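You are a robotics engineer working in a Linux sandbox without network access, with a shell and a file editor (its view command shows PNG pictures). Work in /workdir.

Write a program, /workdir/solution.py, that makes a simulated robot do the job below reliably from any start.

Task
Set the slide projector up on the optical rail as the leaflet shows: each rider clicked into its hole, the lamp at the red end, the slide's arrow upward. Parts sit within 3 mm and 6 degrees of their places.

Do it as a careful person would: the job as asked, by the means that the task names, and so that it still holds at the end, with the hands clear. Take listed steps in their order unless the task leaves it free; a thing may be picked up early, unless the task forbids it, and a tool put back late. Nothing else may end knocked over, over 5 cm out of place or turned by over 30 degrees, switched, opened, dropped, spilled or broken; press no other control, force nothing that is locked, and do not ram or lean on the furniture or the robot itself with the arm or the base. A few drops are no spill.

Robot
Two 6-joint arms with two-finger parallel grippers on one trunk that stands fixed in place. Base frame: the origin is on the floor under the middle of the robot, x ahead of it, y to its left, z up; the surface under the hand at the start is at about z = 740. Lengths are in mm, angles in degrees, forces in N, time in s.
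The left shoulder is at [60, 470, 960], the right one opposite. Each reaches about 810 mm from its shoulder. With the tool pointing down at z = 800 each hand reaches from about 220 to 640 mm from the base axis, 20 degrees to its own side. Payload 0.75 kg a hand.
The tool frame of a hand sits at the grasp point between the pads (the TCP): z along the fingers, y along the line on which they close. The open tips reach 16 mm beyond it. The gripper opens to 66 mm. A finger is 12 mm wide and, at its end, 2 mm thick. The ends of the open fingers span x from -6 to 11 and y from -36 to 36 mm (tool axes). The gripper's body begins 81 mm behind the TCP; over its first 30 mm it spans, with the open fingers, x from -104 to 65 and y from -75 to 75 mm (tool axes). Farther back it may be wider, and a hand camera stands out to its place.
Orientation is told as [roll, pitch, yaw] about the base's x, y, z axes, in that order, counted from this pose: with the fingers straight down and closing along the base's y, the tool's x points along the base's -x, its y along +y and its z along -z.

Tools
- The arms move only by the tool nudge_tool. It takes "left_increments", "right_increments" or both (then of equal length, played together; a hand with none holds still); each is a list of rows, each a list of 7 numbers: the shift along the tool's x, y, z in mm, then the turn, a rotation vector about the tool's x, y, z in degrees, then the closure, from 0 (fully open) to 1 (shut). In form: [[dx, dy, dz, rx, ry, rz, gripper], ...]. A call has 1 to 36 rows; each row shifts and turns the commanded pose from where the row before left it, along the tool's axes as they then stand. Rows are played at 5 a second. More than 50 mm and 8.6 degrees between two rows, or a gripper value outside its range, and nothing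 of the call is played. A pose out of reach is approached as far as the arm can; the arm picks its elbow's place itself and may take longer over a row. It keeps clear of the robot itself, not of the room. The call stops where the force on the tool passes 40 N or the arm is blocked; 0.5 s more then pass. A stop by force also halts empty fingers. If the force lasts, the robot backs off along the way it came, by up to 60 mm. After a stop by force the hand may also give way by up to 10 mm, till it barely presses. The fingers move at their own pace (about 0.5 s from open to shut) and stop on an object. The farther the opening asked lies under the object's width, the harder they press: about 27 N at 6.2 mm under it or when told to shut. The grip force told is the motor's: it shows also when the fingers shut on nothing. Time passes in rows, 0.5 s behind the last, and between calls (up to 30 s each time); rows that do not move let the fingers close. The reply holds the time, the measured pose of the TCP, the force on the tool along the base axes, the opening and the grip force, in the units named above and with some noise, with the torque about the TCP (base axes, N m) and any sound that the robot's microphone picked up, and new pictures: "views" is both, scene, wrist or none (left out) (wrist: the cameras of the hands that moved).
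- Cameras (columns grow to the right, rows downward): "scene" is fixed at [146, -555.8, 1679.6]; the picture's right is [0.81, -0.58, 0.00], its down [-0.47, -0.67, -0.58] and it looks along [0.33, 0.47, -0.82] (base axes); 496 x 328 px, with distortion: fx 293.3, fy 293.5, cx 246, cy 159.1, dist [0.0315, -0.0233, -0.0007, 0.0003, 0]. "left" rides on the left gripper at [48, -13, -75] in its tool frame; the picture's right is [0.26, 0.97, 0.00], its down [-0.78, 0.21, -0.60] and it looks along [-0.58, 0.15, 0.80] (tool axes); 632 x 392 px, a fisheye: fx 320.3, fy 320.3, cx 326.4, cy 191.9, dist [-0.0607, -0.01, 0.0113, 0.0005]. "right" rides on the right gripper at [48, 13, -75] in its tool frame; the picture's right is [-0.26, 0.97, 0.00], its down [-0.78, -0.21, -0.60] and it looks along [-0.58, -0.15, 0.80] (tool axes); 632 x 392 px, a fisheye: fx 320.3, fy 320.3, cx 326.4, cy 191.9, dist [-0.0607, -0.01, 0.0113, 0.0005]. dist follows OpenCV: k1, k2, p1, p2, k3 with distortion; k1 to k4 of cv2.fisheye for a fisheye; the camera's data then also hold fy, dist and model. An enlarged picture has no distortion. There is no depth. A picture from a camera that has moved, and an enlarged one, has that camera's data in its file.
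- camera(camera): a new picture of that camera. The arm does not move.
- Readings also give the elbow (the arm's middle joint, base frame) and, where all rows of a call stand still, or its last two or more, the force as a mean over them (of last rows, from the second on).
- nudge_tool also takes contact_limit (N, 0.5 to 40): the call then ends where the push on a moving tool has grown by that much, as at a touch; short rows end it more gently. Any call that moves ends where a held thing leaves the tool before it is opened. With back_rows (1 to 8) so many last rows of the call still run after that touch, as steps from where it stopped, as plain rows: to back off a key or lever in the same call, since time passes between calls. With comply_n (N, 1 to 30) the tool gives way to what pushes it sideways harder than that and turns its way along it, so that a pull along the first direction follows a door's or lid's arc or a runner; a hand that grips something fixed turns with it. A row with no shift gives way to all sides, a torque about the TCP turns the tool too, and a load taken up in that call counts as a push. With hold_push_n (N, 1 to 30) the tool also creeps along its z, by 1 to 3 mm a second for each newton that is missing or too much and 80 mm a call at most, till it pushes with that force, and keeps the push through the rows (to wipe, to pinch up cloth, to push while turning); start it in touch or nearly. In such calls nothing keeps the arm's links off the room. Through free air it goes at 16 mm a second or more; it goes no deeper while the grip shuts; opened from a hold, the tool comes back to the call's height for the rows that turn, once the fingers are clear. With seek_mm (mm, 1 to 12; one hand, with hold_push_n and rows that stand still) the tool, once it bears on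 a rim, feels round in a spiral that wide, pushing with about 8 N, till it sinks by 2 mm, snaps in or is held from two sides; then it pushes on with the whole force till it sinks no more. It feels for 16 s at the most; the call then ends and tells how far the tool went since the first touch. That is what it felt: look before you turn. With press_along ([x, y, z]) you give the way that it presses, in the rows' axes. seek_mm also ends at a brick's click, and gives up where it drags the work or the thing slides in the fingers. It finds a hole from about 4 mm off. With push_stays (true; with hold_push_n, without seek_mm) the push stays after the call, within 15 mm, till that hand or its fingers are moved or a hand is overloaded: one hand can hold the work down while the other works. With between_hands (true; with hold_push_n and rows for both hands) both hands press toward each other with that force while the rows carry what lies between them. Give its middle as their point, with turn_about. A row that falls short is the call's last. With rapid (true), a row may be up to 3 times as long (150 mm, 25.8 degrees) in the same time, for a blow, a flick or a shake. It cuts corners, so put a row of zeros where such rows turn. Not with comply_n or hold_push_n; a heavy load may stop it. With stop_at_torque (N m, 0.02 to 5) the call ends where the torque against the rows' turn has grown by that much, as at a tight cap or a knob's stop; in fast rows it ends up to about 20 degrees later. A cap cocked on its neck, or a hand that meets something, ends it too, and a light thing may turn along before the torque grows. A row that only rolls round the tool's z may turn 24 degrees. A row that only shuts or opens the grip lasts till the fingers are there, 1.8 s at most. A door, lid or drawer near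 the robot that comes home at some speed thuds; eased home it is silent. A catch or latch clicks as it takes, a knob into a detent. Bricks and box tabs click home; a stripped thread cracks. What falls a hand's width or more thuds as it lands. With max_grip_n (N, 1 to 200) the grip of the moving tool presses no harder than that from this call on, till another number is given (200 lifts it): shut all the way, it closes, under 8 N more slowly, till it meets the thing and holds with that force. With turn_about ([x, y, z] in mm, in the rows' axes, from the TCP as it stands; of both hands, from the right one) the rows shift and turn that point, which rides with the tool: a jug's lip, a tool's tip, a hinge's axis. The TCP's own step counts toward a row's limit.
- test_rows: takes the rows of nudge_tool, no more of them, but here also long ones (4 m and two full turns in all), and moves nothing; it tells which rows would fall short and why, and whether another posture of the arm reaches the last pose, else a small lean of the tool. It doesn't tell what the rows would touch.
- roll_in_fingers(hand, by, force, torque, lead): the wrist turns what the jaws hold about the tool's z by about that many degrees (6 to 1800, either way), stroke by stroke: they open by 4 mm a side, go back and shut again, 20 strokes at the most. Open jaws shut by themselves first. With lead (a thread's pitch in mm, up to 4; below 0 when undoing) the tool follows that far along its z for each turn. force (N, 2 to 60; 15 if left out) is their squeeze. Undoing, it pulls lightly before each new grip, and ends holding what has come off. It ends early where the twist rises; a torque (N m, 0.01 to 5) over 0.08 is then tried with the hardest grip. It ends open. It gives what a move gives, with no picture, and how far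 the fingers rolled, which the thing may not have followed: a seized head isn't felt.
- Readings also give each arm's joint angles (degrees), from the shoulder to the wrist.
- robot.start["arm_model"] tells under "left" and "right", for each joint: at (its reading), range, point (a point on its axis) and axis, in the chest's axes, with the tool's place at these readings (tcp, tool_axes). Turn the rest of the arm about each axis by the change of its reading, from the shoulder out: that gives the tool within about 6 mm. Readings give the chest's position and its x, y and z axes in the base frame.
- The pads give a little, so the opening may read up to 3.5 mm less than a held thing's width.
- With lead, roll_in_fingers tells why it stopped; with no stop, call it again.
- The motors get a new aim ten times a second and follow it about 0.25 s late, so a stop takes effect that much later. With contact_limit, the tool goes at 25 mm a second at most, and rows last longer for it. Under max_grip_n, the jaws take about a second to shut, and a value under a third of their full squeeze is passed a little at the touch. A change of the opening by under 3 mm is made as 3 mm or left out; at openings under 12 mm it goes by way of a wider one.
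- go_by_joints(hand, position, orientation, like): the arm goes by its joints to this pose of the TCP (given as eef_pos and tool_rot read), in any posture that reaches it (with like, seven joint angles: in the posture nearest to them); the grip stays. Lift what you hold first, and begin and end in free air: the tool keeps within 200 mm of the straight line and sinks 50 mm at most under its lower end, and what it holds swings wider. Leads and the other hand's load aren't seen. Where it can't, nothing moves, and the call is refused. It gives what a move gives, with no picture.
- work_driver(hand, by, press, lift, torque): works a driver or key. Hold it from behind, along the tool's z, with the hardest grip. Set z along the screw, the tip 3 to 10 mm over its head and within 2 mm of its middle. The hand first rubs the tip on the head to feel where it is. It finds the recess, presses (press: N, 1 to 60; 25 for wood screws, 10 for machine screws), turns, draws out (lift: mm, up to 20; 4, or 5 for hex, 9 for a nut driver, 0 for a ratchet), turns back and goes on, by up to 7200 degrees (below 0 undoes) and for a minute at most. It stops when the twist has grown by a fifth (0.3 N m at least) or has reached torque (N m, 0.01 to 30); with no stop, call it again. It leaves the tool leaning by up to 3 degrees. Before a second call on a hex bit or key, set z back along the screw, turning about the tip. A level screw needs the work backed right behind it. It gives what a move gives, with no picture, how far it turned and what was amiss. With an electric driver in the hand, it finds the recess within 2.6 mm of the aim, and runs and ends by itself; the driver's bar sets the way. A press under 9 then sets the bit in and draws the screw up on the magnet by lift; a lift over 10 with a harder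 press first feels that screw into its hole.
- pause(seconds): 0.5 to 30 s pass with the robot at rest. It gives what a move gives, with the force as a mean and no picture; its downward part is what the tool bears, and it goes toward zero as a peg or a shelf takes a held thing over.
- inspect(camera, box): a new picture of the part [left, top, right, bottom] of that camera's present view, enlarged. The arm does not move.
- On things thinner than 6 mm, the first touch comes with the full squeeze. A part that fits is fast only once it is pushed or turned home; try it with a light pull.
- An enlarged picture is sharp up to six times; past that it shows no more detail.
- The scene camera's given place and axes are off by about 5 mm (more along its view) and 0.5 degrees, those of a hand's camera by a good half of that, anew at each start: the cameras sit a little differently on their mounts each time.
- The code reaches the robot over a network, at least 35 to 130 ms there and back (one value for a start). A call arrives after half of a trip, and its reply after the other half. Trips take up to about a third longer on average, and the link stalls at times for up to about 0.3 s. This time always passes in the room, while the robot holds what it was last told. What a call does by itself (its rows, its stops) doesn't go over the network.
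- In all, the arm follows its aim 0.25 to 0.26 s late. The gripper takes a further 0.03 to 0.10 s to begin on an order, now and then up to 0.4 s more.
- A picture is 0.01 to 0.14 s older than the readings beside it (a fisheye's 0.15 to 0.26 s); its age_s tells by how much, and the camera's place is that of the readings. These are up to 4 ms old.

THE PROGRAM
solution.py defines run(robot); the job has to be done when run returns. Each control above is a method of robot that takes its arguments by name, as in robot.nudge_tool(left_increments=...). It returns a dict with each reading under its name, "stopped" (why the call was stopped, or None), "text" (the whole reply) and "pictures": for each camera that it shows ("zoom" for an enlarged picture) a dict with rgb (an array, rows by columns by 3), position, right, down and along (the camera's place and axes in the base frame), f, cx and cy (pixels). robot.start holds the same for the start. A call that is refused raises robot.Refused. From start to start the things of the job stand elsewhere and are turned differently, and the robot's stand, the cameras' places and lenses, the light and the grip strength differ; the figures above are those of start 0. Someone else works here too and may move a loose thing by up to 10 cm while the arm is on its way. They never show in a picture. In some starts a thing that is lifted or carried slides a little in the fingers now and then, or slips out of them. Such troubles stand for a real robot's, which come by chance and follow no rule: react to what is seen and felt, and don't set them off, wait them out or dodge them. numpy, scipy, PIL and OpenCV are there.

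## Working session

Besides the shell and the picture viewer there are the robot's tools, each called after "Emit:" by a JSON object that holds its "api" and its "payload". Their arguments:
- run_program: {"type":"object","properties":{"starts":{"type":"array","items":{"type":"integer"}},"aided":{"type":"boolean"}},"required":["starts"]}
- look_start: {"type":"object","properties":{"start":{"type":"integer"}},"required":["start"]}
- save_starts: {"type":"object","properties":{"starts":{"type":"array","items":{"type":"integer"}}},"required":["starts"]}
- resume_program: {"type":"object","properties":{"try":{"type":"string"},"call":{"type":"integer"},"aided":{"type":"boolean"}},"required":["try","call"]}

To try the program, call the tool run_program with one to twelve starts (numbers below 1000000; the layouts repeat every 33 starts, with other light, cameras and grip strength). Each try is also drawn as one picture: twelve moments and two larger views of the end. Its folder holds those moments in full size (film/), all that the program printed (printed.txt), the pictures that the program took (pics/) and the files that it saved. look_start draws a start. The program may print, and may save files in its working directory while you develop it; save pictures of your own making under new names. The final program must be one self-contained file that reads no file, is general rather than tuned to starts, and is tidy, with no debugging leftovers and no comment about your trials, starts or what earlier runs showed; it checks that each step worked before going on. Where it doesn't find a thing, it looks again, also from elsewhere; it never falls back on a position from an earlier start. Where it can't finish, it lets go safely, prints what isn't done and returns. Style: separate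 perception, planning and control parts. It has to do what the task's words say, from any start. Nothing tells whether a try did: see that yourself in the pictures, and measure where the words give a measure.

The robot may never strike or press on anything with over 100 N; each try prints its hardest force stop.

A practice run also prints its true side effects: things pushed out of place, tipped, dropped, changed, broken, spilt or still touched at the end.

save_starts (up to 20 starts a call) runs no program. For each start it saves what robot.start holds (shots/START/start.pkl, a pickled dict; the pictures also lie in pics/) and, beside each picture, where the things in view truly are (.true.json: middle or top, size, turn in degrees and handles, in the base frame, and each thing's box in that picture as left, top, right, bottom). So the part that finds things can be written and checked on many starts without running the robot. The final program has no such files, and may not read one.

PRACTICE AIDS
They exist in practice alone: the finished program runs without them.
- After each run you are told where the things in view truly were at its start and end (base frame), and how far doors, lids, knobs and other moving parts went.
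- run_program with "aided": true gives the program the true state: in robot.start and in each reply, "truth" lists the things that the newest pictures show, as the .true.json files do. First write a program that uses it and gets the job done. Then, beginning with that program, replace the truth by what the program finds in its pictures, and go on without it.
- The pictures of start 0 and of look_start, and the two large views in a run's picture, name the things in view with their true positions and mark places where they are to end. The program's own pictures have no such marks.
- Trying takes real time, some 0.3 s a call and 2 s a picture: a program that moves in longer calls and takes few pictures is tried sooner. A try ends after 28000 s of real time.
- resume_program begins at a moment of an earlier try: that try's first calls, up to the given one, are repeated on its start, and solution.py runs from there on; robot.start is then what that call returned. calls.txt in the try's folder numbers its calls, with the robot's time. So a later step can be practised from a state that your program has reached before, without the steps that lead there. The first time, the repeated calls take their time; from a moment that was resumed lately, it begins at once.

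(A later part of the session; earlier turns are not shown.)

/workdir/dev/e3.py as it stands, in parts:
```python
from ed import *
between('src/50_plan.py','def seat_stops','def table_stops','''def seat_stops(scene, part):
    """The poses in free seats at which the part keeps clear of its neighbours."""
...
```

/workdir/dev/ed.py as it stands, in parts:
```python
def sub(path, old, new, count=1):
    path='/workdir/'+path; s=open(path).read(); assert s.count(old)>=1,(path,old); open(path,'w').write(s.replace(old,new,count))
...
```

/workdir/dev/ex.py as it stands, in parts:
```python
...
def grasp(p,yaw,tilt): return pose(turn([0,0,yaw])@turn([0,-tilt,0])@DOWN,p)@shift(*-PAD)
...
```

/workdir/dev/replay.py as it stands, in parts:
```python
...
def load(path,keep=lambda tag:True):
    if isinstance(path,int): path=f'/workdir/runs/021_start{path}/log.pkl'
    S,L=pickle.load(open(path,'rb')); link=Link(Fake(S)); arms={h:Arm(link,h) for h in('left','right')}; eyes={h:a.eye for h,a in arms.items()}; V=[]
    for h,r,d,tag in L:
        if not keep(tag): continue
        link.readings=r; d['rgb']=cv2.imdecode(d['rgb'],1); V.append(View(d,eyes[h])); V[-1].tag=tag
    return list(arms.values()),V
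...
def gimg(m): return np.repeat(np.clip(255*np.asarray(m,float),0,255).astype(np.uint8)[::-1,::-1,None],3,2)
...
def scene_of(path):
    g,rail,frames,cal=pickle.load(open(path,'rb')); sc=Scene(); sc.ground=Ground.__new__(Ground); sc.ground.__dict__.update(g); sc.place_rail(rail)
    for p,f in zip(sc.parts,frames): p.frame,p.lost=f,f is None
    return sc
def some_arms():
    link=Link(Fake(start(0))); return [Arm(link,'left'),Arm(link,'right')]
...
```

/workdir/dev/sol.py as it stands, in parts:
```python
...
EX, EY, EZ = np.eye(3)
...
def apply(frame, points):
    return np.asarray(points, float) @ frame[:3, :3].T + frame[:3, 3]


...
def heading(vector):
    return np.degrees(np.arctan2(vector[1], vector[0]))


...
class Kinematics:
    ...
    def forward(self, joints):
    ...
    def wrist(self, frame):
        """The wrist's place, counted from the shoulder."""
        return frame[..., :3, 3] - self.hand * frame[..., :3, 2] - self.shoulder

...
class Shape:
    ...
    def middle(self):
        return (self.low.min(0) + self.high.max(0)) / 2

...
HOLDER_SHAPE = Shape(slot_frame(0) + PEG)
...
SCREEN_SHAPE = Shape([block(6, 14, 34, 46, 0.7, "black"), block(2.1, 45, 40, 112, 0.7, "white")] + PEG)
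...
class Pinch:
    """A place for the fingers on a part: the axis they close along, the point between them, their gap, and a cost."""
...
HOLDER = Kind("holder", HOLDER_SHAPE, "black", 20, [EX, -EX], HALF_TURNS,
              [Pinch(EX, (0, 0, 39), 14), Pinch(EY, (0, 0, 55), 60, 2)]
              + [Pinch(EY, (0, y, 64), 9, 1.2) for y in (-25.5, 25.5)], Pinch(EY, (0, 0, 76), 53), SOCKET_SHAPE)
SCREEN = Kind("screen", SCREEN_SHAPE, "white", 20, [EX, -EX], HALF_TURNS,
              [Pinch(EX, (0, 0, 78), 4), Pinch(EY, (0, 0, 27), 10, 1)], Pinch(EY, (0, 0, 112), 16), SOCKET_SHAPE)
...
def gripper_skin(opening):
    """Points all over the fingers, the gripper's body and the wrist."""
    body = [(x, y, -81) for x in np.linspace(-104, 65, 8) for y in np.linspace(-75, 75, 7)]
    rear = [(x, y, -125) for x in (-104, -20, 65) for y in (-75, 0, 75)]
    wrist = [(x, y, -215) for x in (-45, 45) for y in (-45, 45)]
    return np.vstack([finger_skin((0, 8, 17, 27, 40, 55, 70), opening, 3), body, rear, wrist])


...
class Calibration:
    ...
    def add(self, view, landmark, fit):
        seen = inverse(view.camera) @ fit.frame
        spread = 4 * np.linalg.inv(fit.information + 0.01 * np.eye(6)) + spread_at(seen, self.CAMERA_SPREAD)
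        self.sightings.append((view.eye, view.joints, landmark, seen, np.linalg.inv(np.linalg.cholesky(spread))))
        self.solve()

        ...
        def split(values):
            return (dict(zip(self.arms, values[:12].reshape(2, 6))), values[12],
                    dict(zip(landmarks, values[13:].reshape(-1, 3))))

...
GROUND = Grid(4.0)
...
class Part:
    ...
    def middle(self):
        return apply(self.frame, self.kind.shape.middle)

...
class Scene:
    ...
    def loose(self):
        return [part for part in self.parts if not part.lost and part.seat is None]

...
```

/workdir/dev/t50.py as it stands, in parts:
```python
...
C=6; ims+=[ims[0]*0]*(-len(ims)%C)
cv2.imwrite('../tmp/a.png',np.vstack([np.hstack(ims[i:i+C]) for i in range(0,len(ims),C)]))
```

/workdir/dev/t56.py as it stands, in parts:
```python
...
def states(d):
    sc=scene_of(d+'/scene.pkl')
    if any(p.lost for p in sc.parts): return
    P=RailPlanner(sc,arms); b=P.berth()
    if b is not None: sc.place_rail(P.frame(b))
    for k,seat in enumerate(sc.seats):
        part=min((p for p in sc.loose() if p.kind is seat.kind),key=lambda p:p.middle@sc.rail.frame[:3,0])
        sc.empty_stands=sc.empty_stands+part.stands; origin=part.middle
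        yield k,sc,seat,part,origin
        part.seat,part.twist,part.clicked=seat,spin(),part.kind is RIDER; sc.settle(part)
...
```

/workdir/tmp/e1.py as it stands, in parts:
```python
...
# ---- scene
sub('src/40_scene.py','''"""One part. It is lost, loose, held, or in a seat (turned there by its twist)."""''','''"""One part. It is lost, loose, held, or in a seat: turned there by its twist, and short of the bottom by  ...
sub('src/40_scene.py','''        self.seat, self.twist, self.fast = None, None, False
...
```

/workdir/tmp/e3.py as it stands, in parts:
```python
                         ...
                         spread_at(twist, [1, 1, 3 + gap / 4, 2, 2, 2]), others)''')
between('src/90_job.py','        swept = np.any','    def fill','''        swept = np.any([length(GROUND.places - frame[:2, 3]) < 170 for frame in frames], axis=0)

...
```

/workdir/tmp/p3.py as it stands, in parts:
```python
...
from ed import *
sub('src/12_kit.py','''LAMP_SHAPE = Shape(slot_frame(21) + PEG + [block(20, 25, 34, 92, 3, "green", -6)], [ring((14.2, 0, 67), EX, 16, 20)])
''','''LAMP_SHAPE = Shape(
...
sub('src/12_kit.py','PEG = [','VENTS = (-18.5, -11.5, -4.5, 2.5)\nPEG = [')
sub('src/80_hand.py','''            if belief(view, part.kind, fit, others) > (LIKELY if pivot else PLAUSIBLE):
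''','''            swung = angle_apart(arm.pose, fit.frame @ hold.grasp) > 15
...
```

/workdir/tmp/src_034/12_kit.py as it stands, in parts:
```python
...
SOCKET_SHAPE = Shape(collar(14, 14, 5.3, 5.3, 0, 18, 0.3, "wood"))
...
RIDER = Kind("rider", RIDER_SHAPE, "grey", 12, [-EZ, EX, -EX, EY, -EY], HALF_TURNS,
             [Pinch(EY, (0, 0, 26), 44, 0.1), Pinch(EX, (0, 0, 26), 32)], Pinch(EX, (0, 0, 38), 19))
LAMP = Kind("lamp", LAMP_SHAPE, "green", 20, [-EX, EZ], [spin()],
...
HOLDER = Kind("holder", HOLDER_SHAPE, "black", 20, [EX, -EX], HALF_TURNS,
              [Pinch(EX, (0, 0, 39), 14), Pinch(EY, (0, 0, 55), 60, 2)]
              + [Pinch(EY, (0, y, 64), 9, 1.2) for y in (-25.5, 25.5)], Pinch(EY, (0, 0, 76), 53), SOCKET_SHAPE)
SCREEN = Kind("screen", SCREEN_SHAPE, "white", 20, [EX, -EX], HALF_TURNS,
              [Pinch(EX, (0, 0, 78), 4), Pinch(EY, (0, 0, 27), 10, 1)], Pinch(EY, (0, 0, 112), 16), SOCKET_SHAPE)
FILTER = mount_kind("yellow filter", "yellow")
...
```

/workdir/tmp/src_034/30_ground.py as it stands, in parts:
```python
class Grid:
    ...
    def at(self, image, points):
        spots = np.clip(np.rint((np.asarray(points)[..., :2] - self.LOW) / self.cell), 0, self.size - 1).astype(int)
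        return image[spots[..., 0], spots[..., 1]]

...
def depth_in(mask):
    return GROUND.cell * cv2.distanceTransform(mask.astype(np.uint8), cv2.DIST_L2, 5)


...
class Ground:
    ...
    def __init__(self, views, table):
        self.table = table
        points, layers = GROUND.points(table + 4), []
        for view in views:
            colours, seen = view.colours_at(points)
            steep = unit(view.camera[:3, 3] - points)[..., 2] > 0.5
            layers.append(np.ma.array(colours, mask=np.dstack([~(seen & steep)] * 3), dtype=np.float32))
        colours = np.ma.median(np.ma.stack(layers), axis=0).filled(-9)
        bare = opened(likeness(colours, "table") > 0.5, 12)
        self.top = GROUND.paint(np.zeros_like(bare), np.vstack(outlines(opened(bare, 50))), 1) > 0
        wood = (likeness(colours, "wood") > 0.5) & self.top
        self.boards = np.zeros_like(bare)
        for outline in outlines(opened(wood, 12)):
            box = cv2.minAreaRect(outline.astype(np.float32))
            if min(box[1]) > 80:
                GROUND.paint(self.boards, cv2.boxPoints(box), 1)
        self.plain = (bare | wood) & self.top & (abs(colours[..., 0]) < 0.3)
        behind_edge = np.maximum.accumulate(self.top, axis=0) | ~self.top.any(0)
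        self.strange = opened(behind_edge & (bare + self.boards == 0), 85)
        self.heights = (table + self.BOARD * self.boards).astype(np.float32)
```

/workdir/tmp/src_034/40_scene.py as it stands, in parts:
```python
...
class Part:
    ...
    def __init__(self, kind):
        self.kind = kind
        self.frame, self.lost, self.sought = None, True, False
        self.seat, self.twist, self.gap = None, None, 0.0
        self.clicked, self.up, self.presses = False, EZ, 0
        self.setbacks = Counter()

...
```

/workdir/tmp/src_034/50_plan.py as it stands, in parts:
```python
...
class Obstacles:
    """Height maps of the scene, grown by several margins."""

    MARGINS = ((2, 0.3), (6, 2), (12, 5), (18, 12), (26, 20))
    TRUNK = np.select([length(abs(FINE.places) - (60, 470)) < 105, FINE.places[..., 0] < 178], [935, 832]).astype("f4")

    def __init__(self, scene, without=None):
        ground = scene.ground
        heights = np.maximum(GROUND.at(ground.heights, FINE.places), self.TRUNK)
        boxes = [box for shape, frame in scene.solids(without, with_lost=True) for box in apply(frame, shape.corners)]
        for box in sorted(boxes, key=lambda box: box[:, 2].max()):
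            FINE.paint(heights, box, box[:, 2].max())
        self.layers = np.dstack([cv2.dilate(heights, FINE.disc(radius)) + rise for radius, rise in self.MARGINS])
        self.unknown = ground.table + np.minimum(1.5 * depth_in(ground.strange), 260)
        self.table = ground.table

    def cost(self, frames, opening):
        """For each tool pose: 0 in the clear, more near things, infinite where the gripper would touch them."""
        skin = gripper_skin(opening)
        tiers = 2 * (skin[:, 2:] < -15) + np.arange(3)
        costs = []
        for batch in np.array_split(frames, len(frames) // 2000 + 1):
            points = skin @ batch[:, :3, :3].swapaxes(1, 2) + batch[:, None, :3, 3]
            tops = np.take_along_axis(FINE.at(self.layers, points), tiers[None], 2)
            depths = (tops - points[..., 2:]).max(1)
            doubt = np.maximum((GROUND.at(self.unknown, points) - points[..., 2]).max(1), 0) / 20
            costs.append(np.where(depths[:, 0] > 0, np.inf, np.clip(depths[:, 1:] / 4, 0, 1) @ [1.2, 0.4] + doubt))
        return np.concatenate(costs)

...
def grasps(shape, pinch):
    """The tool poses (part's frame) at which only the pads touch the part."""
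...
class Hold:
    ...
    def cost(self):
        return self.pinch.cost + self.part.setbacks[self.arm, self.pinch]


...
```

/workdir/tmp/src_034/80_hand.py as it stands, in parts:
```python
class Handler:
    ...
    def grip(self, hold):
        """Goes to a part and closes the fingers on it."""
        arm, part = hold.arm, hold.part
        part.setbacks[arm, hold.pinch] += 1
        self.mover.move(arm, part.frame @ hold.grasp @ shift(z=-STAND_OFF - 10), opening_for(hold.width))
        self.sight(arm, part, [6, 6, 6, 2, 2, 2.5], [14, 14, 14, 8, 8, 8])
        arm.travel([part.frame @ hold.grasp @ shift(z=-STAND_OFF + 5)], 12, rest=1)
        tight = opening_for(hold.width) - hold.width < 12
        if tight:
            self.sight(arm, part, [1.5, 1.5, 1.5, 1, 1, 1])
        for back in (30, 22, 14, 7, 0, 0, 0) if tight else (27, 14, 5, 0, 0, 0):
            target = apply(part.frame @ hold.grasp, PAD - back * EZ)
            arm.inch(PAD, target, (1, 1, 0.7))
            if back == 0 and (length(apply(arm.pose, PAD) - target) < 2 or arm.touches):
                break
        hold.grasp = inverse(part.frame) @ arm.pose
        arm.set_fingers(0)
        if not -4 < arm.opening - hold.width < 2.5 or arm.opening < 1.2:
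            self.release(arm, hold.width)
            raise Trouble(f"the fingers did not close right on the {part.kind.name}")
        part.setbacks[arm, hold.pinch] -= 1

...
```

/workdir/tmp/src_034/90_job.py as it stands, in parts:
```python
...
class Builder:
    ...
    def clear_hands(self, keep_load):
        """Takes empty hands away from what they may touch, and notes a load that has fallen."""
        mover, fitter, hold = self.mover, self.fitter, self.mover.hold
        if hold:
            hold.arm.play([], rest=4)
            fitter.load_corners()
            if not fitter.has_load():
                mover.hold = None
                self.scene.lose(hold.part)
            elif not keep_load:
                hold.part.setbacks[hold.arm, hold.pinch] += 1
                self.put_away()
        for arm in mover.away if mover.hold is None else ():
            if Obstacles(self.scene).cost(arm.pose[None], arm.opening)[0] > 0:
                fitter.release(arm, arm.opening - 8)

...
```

```bash
cd /workdir/dev; cat > t57.py <<'EOF'
from rp import *
import re
arms=some_arms(); a=arms[1]; print('hand',a.links.hand,a.links.upper,a.links.fore,a.links.crank)
sc=scene_of('../runs/034_start251/scene.pkl'); cal=pickle.load(open('../runs/034_start251/scene.pkl','rb'))[3]; a.offsets=cal[1][0]
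for l in open('../runs/034_start251/dbg.txt'):
    m=re.search(r"STOP.*blocked.*\('right', (\[.*?\]), (\[.*?\]), (\[.*?\])",l)
    if m:
        q=np.delete(eval(m[1]),2); F=a.links.forward(q+a.offsets); P=apply(F,gripper_skin(48))
        print(q,'wrist',a.links.wrist(F)+a.links.shoulder,'skin min y',P[P[:,1].argmin()],m[3],'forearm' in l)
for x in (300,400,500,600,700): 
    row=sc.ground.top[int((x-100)/4)]; ys=GROUND.places[0,:,1][row]; print(x,ys.min(),ys.max())
ims=[]
seen=set()
for d in sorted(glob.glob('../runs/02[6-9]*')+glob.glob('../runs/03[04]*')):
    s=int(d.split('start')[1])
    if s%33 in seen or not glob.glob(d+'/scene.pkl'): continue
    seen.add(s%33); g=scene_of(d+'/scene.pkl'); ys=GROUND.places[0,:,1][g.ground.top[100]]; xs=GROUND.places[:,0,0][g.ground.top[:,215]]
    print(s,s%33,'y',ys.min(),ys.max(),'x',xs.min(),xs.max(),'parts y',min(p.middle[1] for p in g.loose()).round(),max(p.middle[1] for p in g.loose()).round())
    im=cv2.resize(cv2.imread(d+'/pics/000_scene.png'),(310,205),interpolation=cv2.INTER_AREA); cv2.putText(im,str(s%33),(3,15),0,.5,(0,255,255)); ims.append(im)
ims+=[ims[0]*0]*(-len(ims)%6)
cv2.imwrite('../tmp/a.png',np.vstack([np.hstack(ims[i:i+6]) for i in range(0,len(ims),6)]))
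EOF
python3 t57.py
```

```text
hand 199.7356502980878 305.7928056707678 300.07100826304435 11.219141007253537
[ -16.6   37.    81.3   19.3   70.3 -117.2] wrist [ 529.78 -615.69 1021.36] skin min y [ 485.96 -664.21 1018.26] [5.9, -1.3, -2.2] False
[ -16.3   39.4   78.7   23.2   74.7 -120.3] wrist [ 538.99 -615.81 1012.57] skin min y [ 497.55 -666.   1005.75] [5.7, -1.9, -0.9] True
[ -16.1   40.8   76.9   25.6   77.9 -122.4] wrist [ 544.92 -615.76 1008.59] skin min y [ 505.36 -667.02  999.05] [4.0, -1.6, -0.3] True
[ -15.9   42.4   74.8   27.8   80.2 -123.6] wrist [ 551.54 -615.88 1004.11] skin min y [ 513.05 -667.42  992.05] [5.5, -0.8, -1.7] True
[ -15.5   45.9   71.4   34.6   85.7 -127.6] wrist [ 562.53 -615.33  988.29] skin min y [ 526.92 -666.46  968.28] [4.0, 0.1, -0.3] True
[ -15.5   46.5   71.3   35.3   86.4 -128.4] wrist [ 563.02 -615.47  983.28] skin min y [ 527.89 -666.58  962.38] [3.7, -0.6, 0.1] True
[ -15.5   47.1   71.    35.7   86.5 -128.5] wrist [ 563.95 -615.74  979.18] skin min y [ 528.69 -666.63  957.96] [3.2, -1.3, -0.6] True
[ -15.5   47.2   71.4   35.7   86.5 -128.9] wrist [ 563.02 -615.47  976.42] skin min y [ 527.94 -666.47  955.17] [2.4, -0.7, -0.2] True
[-16.   38.1  74.8  26.6  91.  -99.7] wrist [ 546.74 -615.38 1042.42] skin min y [ 580.27 -665.8  1017.59] [2.6, 0.3, -2.1] False
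[ -16.    39.8   74.6   27.6   89.9 -104.8] wrist [ 549.28 -616.14 1028.27] skin min y [ 586.64 -663.85 1003.54] [2.4, 0.0, -1.5] False
[ -15.8   42.3   73.7   29.1   88.6 -111.2] wrist [ 554.2  -615.73 1010.16] skin min y [ 508.17 -661.88 1004.29] [0.6, -0.2, -1.5] True
[ -15.6   46.3   70.8   35.7   86.8 -127.3] wrist [ 563.85 -616.66  987.43] skin min y [ 527.86 -667.16  966.49] [-2.8, 4.9, 2.0] False
[ -15.5   47.    71.    35.6   86.7 -128.4] wrist [ 563.91 -615.73  980.09] skin min y [ 528.69 -666.69  958.98] [3.3, -0.4, 0.4] True
[ -15.5   47.4   71.    35.7   87.  -128.3] wrist [ 564.03 -615.77  976.43] skin min y [ 528.62 -666.63  955.41] [1.9, -0.2, -0.2] True
300 -616.0 856.0
400 -624.0 856.0
500 -624.0 856.0
600 -624.0 856.0
700 -620.0 856.0
132 0 y -672.0 856.0 x 252.0 936.0 parts y -479.0 433.0
133 1 y -628.0 856.0 x 240.0 936.0 parts y -407.0 577.0
134 2 y -680.0 856.0 x 292.0 936.0 parts y -463.0 554.0
135 3 y -676.0 856.0 x 244.0 936.0 parts y -434.0 441.0
137 5 y -616.0 856.0 x 240.0 936.0 parts y -374.0 466.0
138 6 y -672.0 856.0 x 296.0 936.0 parts y -442.0 408.0
139 7 y -724.0 856.0 x 300.0 936.0 parts y -482.0 422.0
140 8 y -676.0 856.0 x 292.0 936.0 parts y -433.0 523.0
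142 10 y -624.0 852.0 x 344.0 936.0 parts y -380.0 468.0
143 11 y -676.0 856.0 x 248.0 936.0 parts y -475.0 431.0
145 13 y -776.0 848.0 x 248.0 928.0 parts y -580.0 319.0
155 23 y -636.0 852.0 x 344.0 936.0 parts y -390.0 434.0
136 4 y -672.0 856.0 x 248.0 936.0 parts y -472.0 468.0
146 14 y -676.0 856.0 x 248.0 936.0 parts y -434.0 577.0
147 15 y -628.0 852.0 x 336.0 936.0 parts y -422.0 469.0
148 16 y -628.0 856.0 x 292.0 936.0 parts y -433.0 504.0
149 17 y -672.0 856.0 x 248.0 936.0 parts y -430.0 427.0
150 18 y -672.0 856.0 x 252.0 936.0 parts y -461.0 550.0
151 19 y -680.0 856.0 x 244.0 936.0 parts y -431.0 554.0
152 20 y -624.0 856.0 x 296.0 936.0 parts y -426.0 532.0
153 21 y -620.0 852.0 x 348.0 936.0 parts y -421.0 456.0
154 22 y -680.0 856.0 x 256.0 936.0 parts y -471.0 565.0
156 24 y -624.0 856.0 x 296.0 936.0 parts y -377.0 464.0
177 12 y -676.0 856.0 x 248.0 936.0 parts y -467.0 434.0
190 25 y -628.0 856.0 x 296.0 936.0 parts y -383.0 490.0
191 26 y -636.0 852.0 x 300.0 936.0 parts y -391.0 453.0
192 27 y -628.0 856.0 x 300.0 936.0 parts y -427.0 511.0
193 28 y -672.0 856.0 x 240.0 936.0 parts y -430.0 556.0
194 29 y -728.0 856.0 x 296.0 936.0 parts y -487.0 296.0
195 30 y -628.0 856.0 x 252.0 936.0 parts y -422.0 642.0
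196 31 y -680.0 856.0 x 344.0 936.0 parts y -440.0 492.0
197 32 y -676.0 856.0 x 300.0 936.0 parts y -446.0 537.0
240 9 y -684.0 856.0 x 248.0 936.0 parts y -438.0 555.0
```

View /workdir/tmp/a.png

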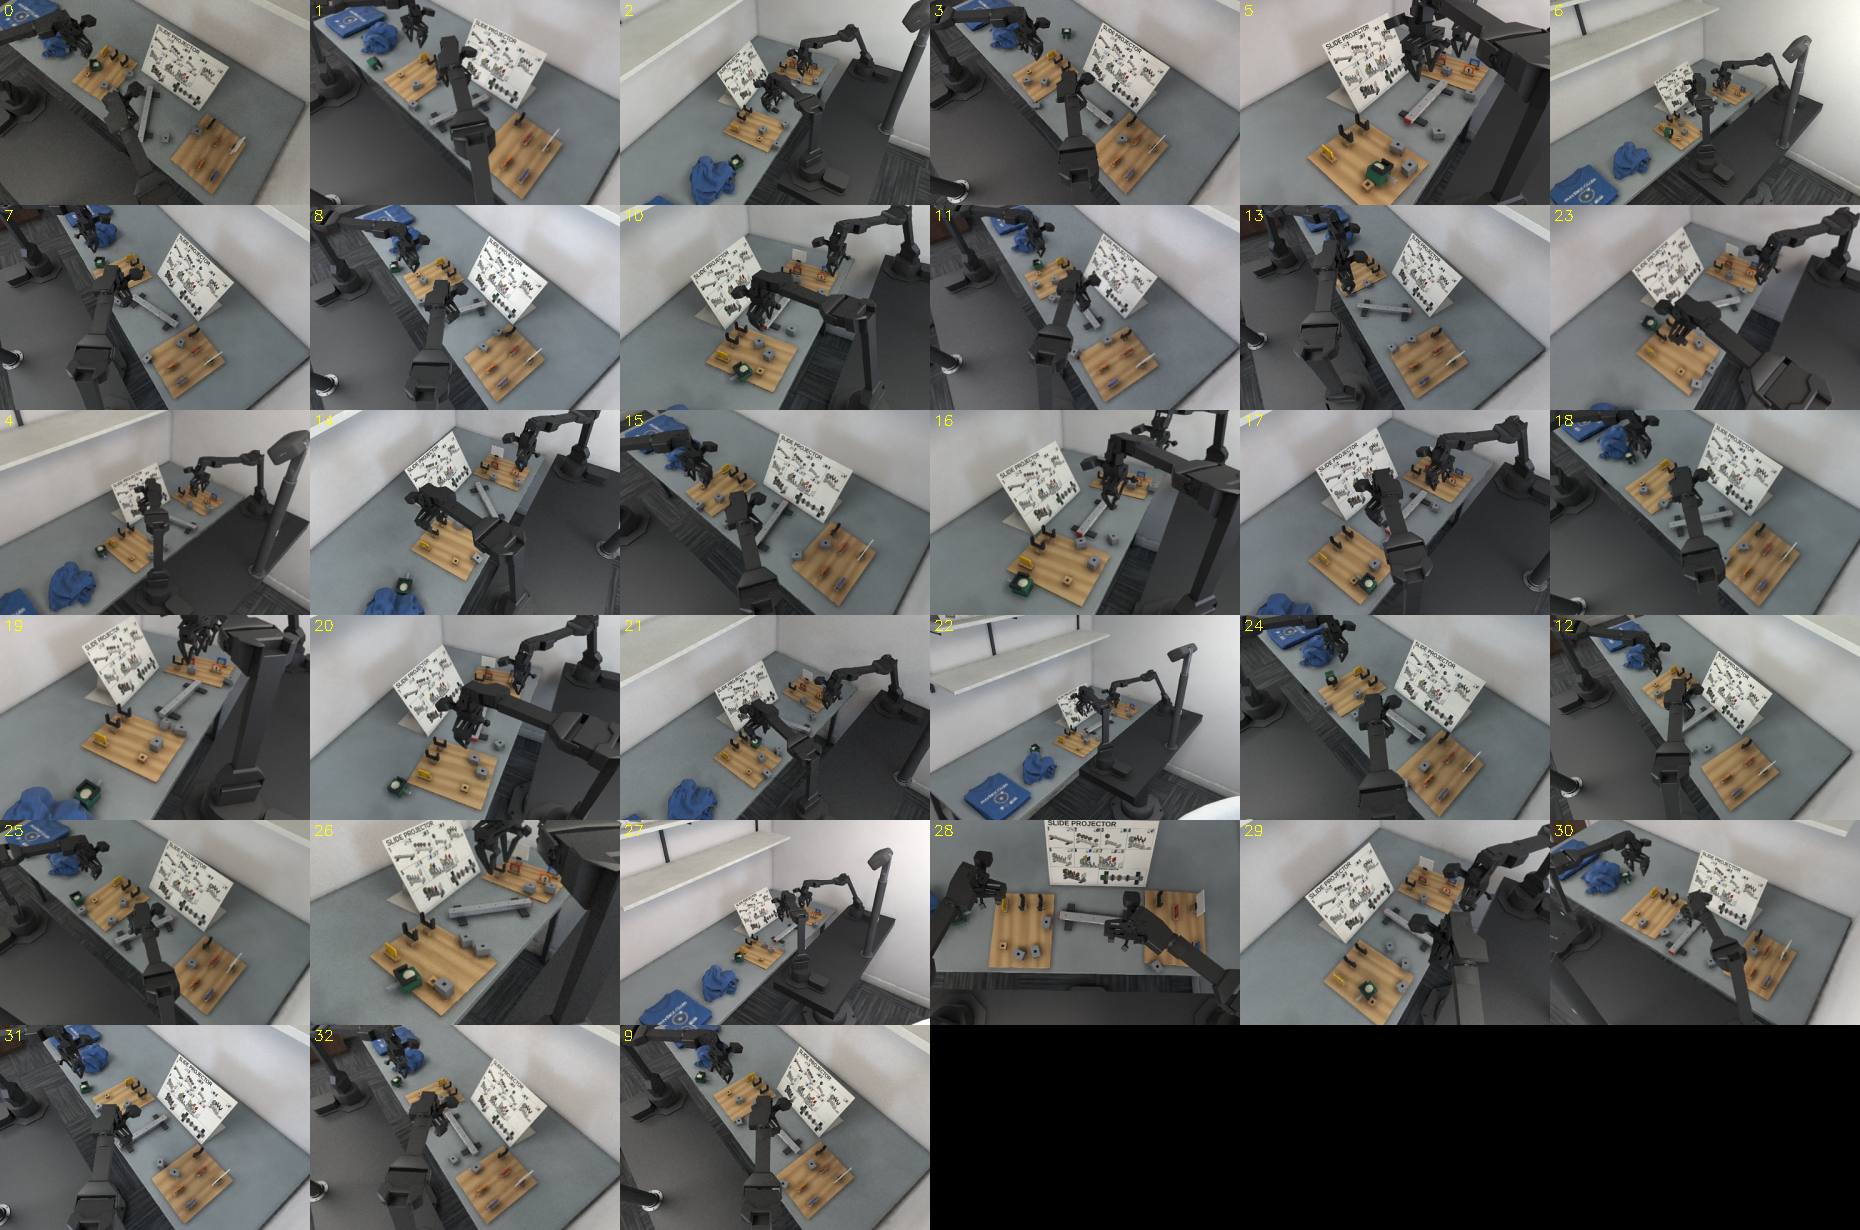

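```bash
cd /workdir/dev; cat > e2.py <<'EOF'
from ed import sub
sub('src/30_ground.py','''        self.heights = (table''','''        self.beyond = depth_in(behind_edge & ~self.top)
        self.heights = (table''')
p='src/50_plan.py'
sub(p,'''"""Height maps of the scene, grown by several margins."""''','''"""Height maps of the scene, grown by several margins. Beyond the table's sides and back there may be walls."""''')
sub(p,'''        self.table = ground.table
''','''        self.table, self.beyond = ground.table, ground.beyond
''')
sub(p,'''            costs.append(np.where(depths[:, 0] > 0, np.inf, np.clip''','''            touches = (depths[:, 0] > 0) | (GROUND.at(self.beyond, points).max(1) > 4)
            costs.append(np.where(touches, np.inf, np.clip''')
sub(p,'''        return self.pinch.cost + self.part.setbacks[self.arm, self.pinch]
''','''        """The pinch's own cost, and a growing one for the times that holds like this one failed."""
        failures = sum(np.mean([other.pinch is self.pinch, other.grasp[:3, 2] @ self.grasp[:3, 2] > 0.9])
                       for other in self.part.failed_holds if other.arm is self.arm)
        return self.pinch.cost + failures ** 1.6
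''')
sub('src/40_scene.py','self.setbacks = Counter()','self.failed_holds = []')
sub('src/80_hand.py','part.setbacks[arm, hold.pinch] += 1','part.failed_holds.append(hold)')
sub('src/80_hand.py','part.setbacks[arm, hold.pinch] -= 1','part.failed_holds.pop()')
sub('src/90_job.py','hold.part.setbacks[hold.arm, hold.pinch] += 1','hold.part.failed_holds.append(hold)',2)
EOF
python3 e2.py; grep -n setbacks ../src/*.py *.py | grep -v "^sol\|^e2"; cat > t58.py <<'EOF'
from rp import *
ims=[]
for d in sorted(glob.glob('../runs/034*')+glob.glob('../runs/030*')):
    g=scene_of(d+'/scene.pkl').ground
    b=np.maximum.accumulate(g.top,axis=0)|~g.top.any(0)
    ims.append(np.pad(gimg(np.where(depth_in(b&~g.top)>4,.15,np.where(g.strange,.4,np.where(g.top,1,.7)))-.2*g.boards),((2,2),(2,2),(0,0))))
cv2.imwrite('../tmp/a.png',np.vstack([np.hstack(ims[i:i+4]) for i in range(0,24,4)]))
EOF
python3 t58.py
```

```text
(no output)
```

View /workdir/tmp/a.png

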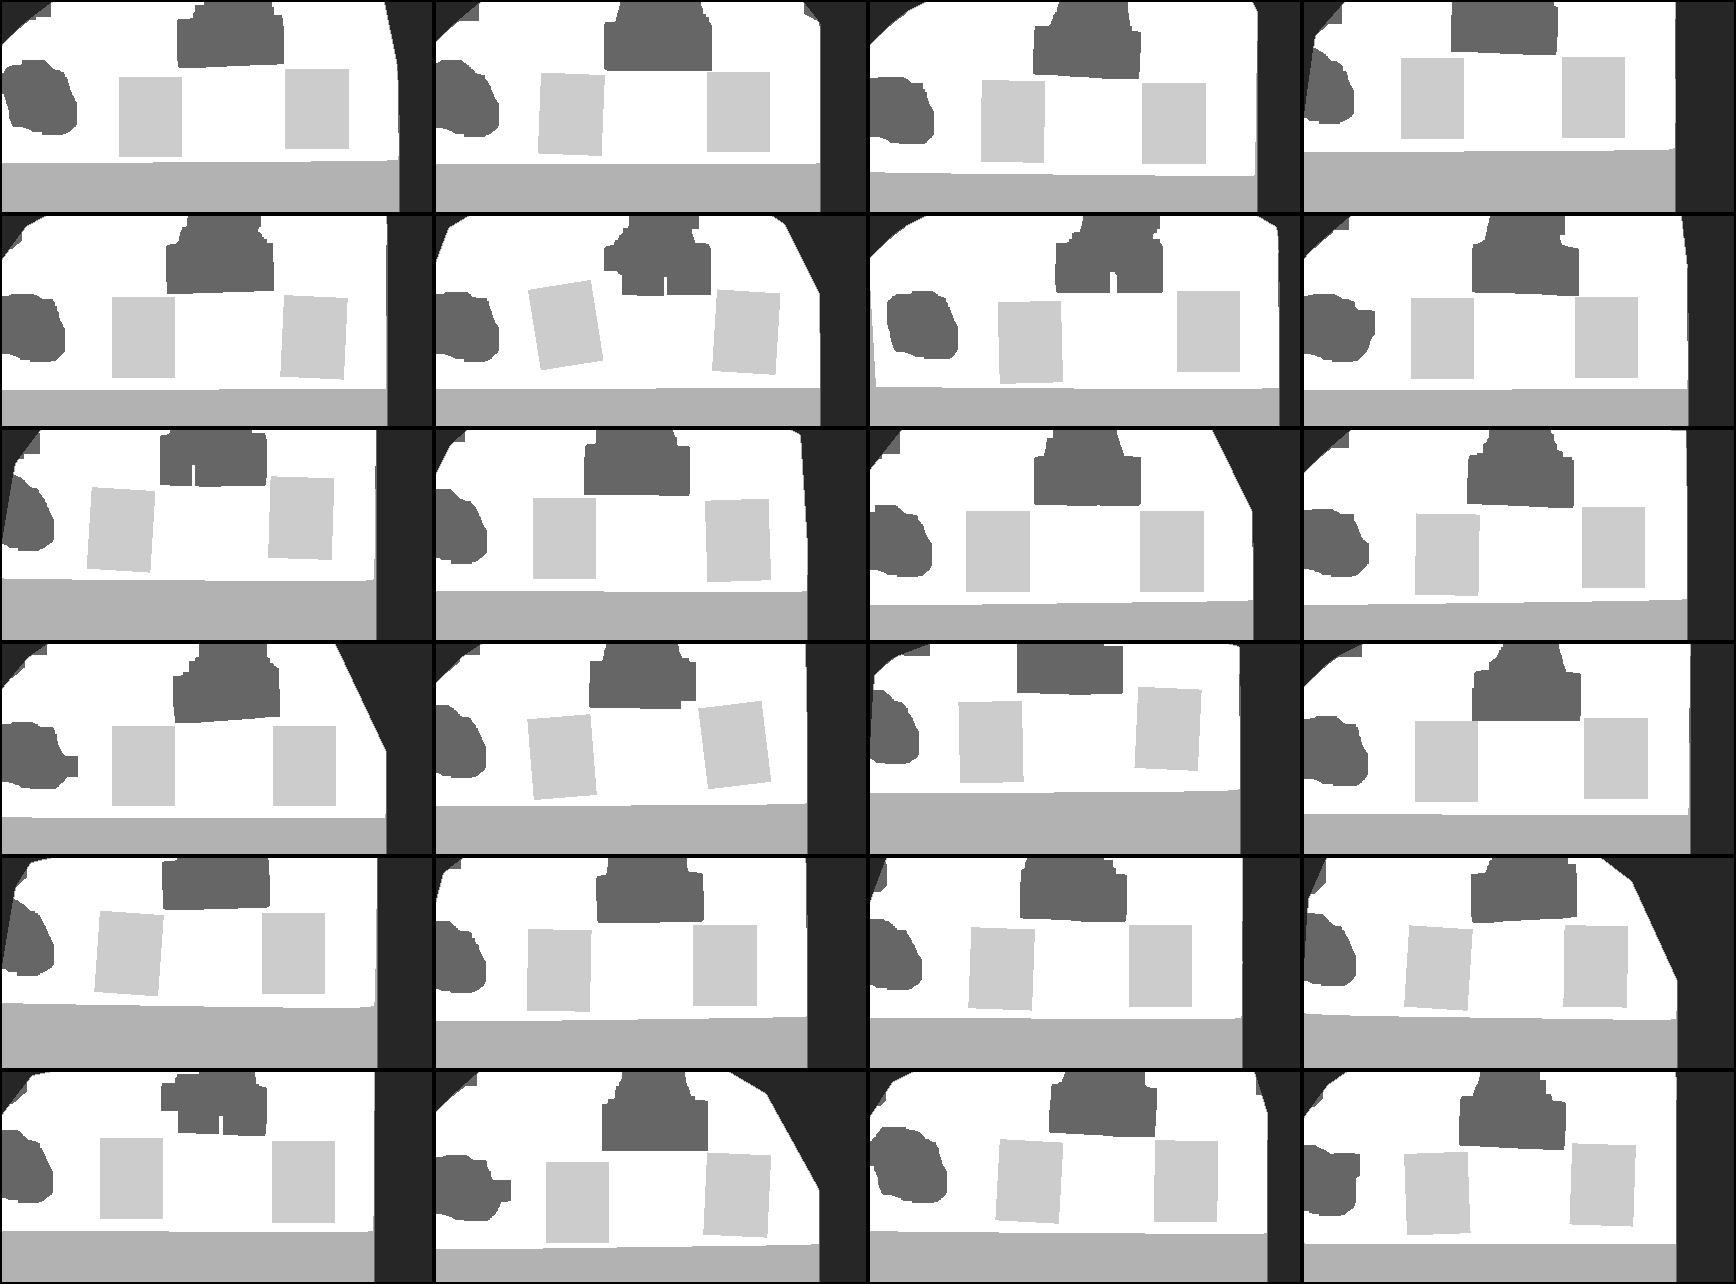

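```bash
cd /workdir/dev; cat > e3.py <<'EOF'
from ed import sub
p='src/50_plan.py'
sub(p,'''            touches = (depths[:, 0] > 0) | (GROUND.at(self.beyond, points).max(1) > 4)
            costs.append(np.where(touches, np.inf, np.clip''','''            doubt += np.minimum(GROUND.at(self.beyond, points).max(1), 20) / 2
            costs.append(np.where(depths[:, 0] > 0, np.inf, np.clip''')
sub('dev/replay.py',"sc.ground.__dict__.update(g);","sc.ground.__dict__.update(g); t=g['top']; sc.ground.beyond=depth_in((np.maximum.accumulate(t,axis=0)|~t.any(0))&~t);")
EOF
python3 e3.py; cd ..; ./build.sh; cd dev; cat > t59.py <<'EOF'
from rp import *
def show(shape,p):
    G=[g for g in grasps(shape,p) if g[:3,1]@p.axis>0]
    u=np.roll(p.axis,1); v=np.cross(p.axis,u)
    print(p.axis,p.point,p.width,sorted(int(round(heading((g[:3,2]@u,g[:3,2]@v)))) for g in G))
for p in SCREEN.pinches+[Pinch(EY,(x,0,z),w) for x,z,w in ((0,24,10),(0,22,10),(2,20,10),(2,34,28),(2,32,28),(3,33,28),(6,40,28),(7.5,40,28))]: show(SCREEN_SHAPE,p)
for p in HOLDER.pinches: show(HOLDER_SHAPE,p)
EOF
python3 t59.py
```

```text
[1. 0. 0.] (0, 0, 78) 4 [-173, -165, -158, -150, -142, -135, -128, -120, -112, -105, -98, -90, -83, -75, -67, -60, -53, -45, -38, -30, -22, -15, -8, 0, 7, 15, 23, 30, 142, 150, 158, 165, 172, 180]
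[0. 1. 0.] (0, 0, 27) 10 [-15, -8, 0, 7, 15]
[0. 1. 0.] (0, 0, 24) 10 [-98, -90, -83, -75, -67, -60, -53, -45, -38, -30, -22, -15, -8, 0, 7, 15, 23, 30, 38, 45, 53, 60, 68, 75, 82, 90, 98]
[0. 1. 0.] (0, 0, 22) 10 [-112, -105, -98, -90, -83, -75, -67, -60, -53, -45, -38, -30, -22, -15, -8, 0, 7, 15, 23, 30, 38, 45, 53, 60, 68, 75, 82, 90, 98]
[0. 1. 0.] (2, 0, 20) 10 [-120, -112, -105, -98, -90, -83, -75, -67, -60, -53, -45, -38, -30, -22, -15, -8, 0, 7, 15, 23, 30, 38, 45, 53, 60, 68, 75, 82, 90, 98, 105]
[0. 1. 0.] (2, 0, 34) 28 [-45, -38, -30, -22, -15, -8, 0, 7, 15]
[0. 1. 0.] (2, 0, 32) 28 [-112, -105, -98, -90, -83, -75, -67, -60, -45, -38, -30, -22, -15, -8, 0, 7, 15, 23, 30, 38, 45, 53, 60, 68, 75, 82]
[0. 1. 0.] (3, 0, 33) 28 [-120, -112, -105, -90, -83, -53, -45, -38, -30, -22, -15, -8, 0, 7, 15, 53, 60]
[0. 1. 0.] (6, 0, 40) 28 [-67]
[0. 1. 0.] (7.5, 0, 40) 28 [-90, -83, -75, -67, -60, -53, -45]
[1. 0. 0.] (0, 0, 39) 14 [-173, -165, -158, -150, -142, -135, -128, -120, -112, -105, -98, -90, -83, -75, -67, -60, -53, -45, -38, -30, -22, -15, -8, 0, 7, 15, 23, 30, 38, 45, 53, 60, 68, 75, 82, 90, 98, 105, 112, 120, 128, 135, 142, 150, 158, 165, 172, 180]
[0. 1. 0.] (0, 0, 55) 60 [-173, -165, -158, -150, -142, -135, -128, -120, -112, -105, -98, -90, -83, -75, -67, -60, -53, -45, -38, -30, -22, -15, -8, 0, 7, 15, 23, 30, 38, 45, 53, 60, 68, 75, 82, 90, 98, 105, 112, 120, 128, 135, 142, 150, 158, 165, 172, 180]
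[0. 1. 0.] (0, -25.5, 64) 9 [-173, -165, -158, -150, -142, -135, -128, -120, -112, -105, -98, -90, -83, -75, -67, -60, 53, 60, 68, 75, 82, 90, 98, 105, 112, 120, 128, 135, 142, 150, 158, 165, 172, 180]
[0. 1. 0.] (0, 25.5, 64) 9 [-173, -165, -158, -150, -142, -135, -128, -120, -112, -105, -98, -90, -83, -75, -67, -60, 53, 60, 68, 75, 82, 90, 98, 105, 112, 120, 128, 135, 142, 150, 158, 165, 172, 180]
```

```bash
cd /workdir/dev; cat > e4.py <<'EOF'
from ed import sub
p='src/12_kit.py'
sub(p,'''             [Pinch(EY, (0, 0, 26), 44, 0.1), Pinch(EX, (0, 0, 26), 32)], Pinch(EX, (0, 0, 38), 19))''',
'''             [Pinch(EY, (0, 0, 26), 44, 0.1), Pinch(EX, (0, 0, 26), 32), Pinch(EX, (0, 0, 35), 32, 3)]
             + [Pinch(EY, (x, 0, z), 44, 3) for x in (-12, 12) for z in (8, 34)]
             + [Pinch(EX, (0, y, z), 32, 3) for y in (-18, 18) for z in (8, 34)]
             + [Pinch(EZ, (x, 0, 25), 26, 4) for x in (-12, 12)], Pinch(EX, (0, 0, 38), 19))''')
sub(p,'''              [Pinch(EX, (0, 0, 39), 14), Pinch(EY, (0, 0, 55), 60, 2)]
''','''              [Pinch(EX, (0, 0, 39), 14), Pinch(EY, (0, 0, 55), 60, 2), Pinch(EY, (0, 0, 12), 10, 4)]
              + [Pinch(EZ, (x, y, 38), 8, 4) for x in (-3, 3) for y in (-13, 13)]
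''')
sub(p,'''              [Pinch(EX, (0, 0, 78), 4), Pinch(EY, (0, 0, 27), 10, 1)], Pinch(EY, (0, 0, 112), 16), SOCKET_SHAPE)''',
'''              [Pinch(EX, (0, 0, 78), 4)] + [Pinch(EY, (x, 0, 32), 28, 2) for x in (-2, 2)]
              + [Pinch(EY, (x, 0, 20), 10, 2) for x in (-2, 2)], Pinch(EY, (0, 0, 112), 16), SOCKET_SHAPE)''')
EOF
python3 e4.py; cd ..; ./build.sh; cd dev; export OMP_NUM_THREADS=1 OPENBLAS_NUM_THREADS=1; (timeout 570 python3 t56.py '034*' 1 rider,holder,screen > ../tmp/mc1.txt &  timeout 570 python3 t56.py '030*' 1 rider,holder,screen > ../tmp/mc2.txt; wait); cat ../tmp/mc1.txt ../tmp/mc2.txt
```

```text
('250', 2, 0) rider NOTAKE [388.   6. 761.] in rail [-78.  40.] up [0. 1. 0.] cost inf take inf
('250', 9, 0) screen NOWAY [ 432. -317.  754.] in rail [245.  84.] up [-1.  0.  0.] cost inf take 1.8
('252', 9, 0) screen NOWAY [ 576. -272.  755.] in rail [224. 148.] up [-1.  0.  0.] cost inf take 0.2
('253', 9, 0) screen NOWAY [ 478. -341.  755.] in rail [245. 114.] up [-1.  0.  0.] cost inf take 1.6
('255', 7, 0) holder NOTAKE [451. 160. 746.] in rail [-176.   63.] up [1. 0. 0.] cost inf take inf
('257', 6, 0) holder NOTAKE [471.  72. 746.] in rail [-96.  75.] up [-1.  0.  0.] cost inf take inf
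('258', 7, 0) holder NOTAKE [651. 235. 755.] in rail [-299.  255.] up [1. 0. 0.] cost inf take inf
('259', 9, 0) screen NOWAY [ 432. -267.  755.] in rail [211.  84.] up [-1.  0.  0.] cost inf take 0.2
('260', 7, 0) holder NOTAKE [478. -27. 746.] in rail [-93.  82.] up [-1.  0.  0.] cost inf take inf
('261', 9, 0) screen NOWAY [ 432. -238.  754.] in rail [190.  76.] up [-1.  0.  0.] cost inf take 1.7
rider {'ok': 59, 'NOTAKE': 1}
holder {'ok': 29, 'NOTAKE': 4, 'hard': 3}
screen {'NOWAY': 5, 'ok': 5, 'hard': 1, 'blocker': 1}
445.6516149044037
('239', 9, 0) screen NOTAKE [ 527. -450.  755.] in rail [378. 139.] up [-1.  0.  0.] cost inf take inf
('240', 7, 0) holder NOTAKE [472.  41. 745.] in rail [-113.  116.] up [-1.  0.  0.] cost inf take inf
('240', 9, 0) screen NOWAY [ 494. -272.  753.] in rail [200. 138.] up [1. 0. 0.] cost inf take 0.2
('242', 9, 0) screen NOTAKE [ 584. -469.  753.] in rail [403. 136.] up [1. 0. 0.] cost inf take inf
('243', 6, 0) holder NOTAKE [404.  96. 747.] in rail [-192.   48.] up [-1.  0.  0.] cost inf take inf
('243', 9, 0) screen NOWAY [ 456. -458.  755.] in rail [362. 100.] up [-1.  0.  0.] cost inf take 0.2
('244', 7, 0) holder NOTAKE [422.  49. 747.] in rail [-153.   66.] up [-1.  0.  0.] cost inf take inf
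('244', 9, 0) screen NOWAY [ 484. -433.  755.] in rail [329. 128.] up [1. 0. 0.] cost inf take 0.4
('245', 9, 0) screen NOWAY [ 387. -285.  755.] in rail [213.  31.] up [-1.  0.  0.] cost inf take 1.8
('248', 9, 0) screen NOWAY [ 407. -272.  754.] in rail [208.  51.] up [1. 0. 0.] cost inf take 1.7
('249', 9, 0) screen NOWAY [ 457. -296.  755.] in rail [216.  93.] up [1. 0. 0.] cost inf take 0.2
rider {'ok': 60}
holder {'hard': 6, 'ok': 27, 'NOTAKE': 3}
screen {'ok': 2, 'NOTAKE': 2, 'NOWAY': 6, 'hard': 2}
497.3884332180023
```

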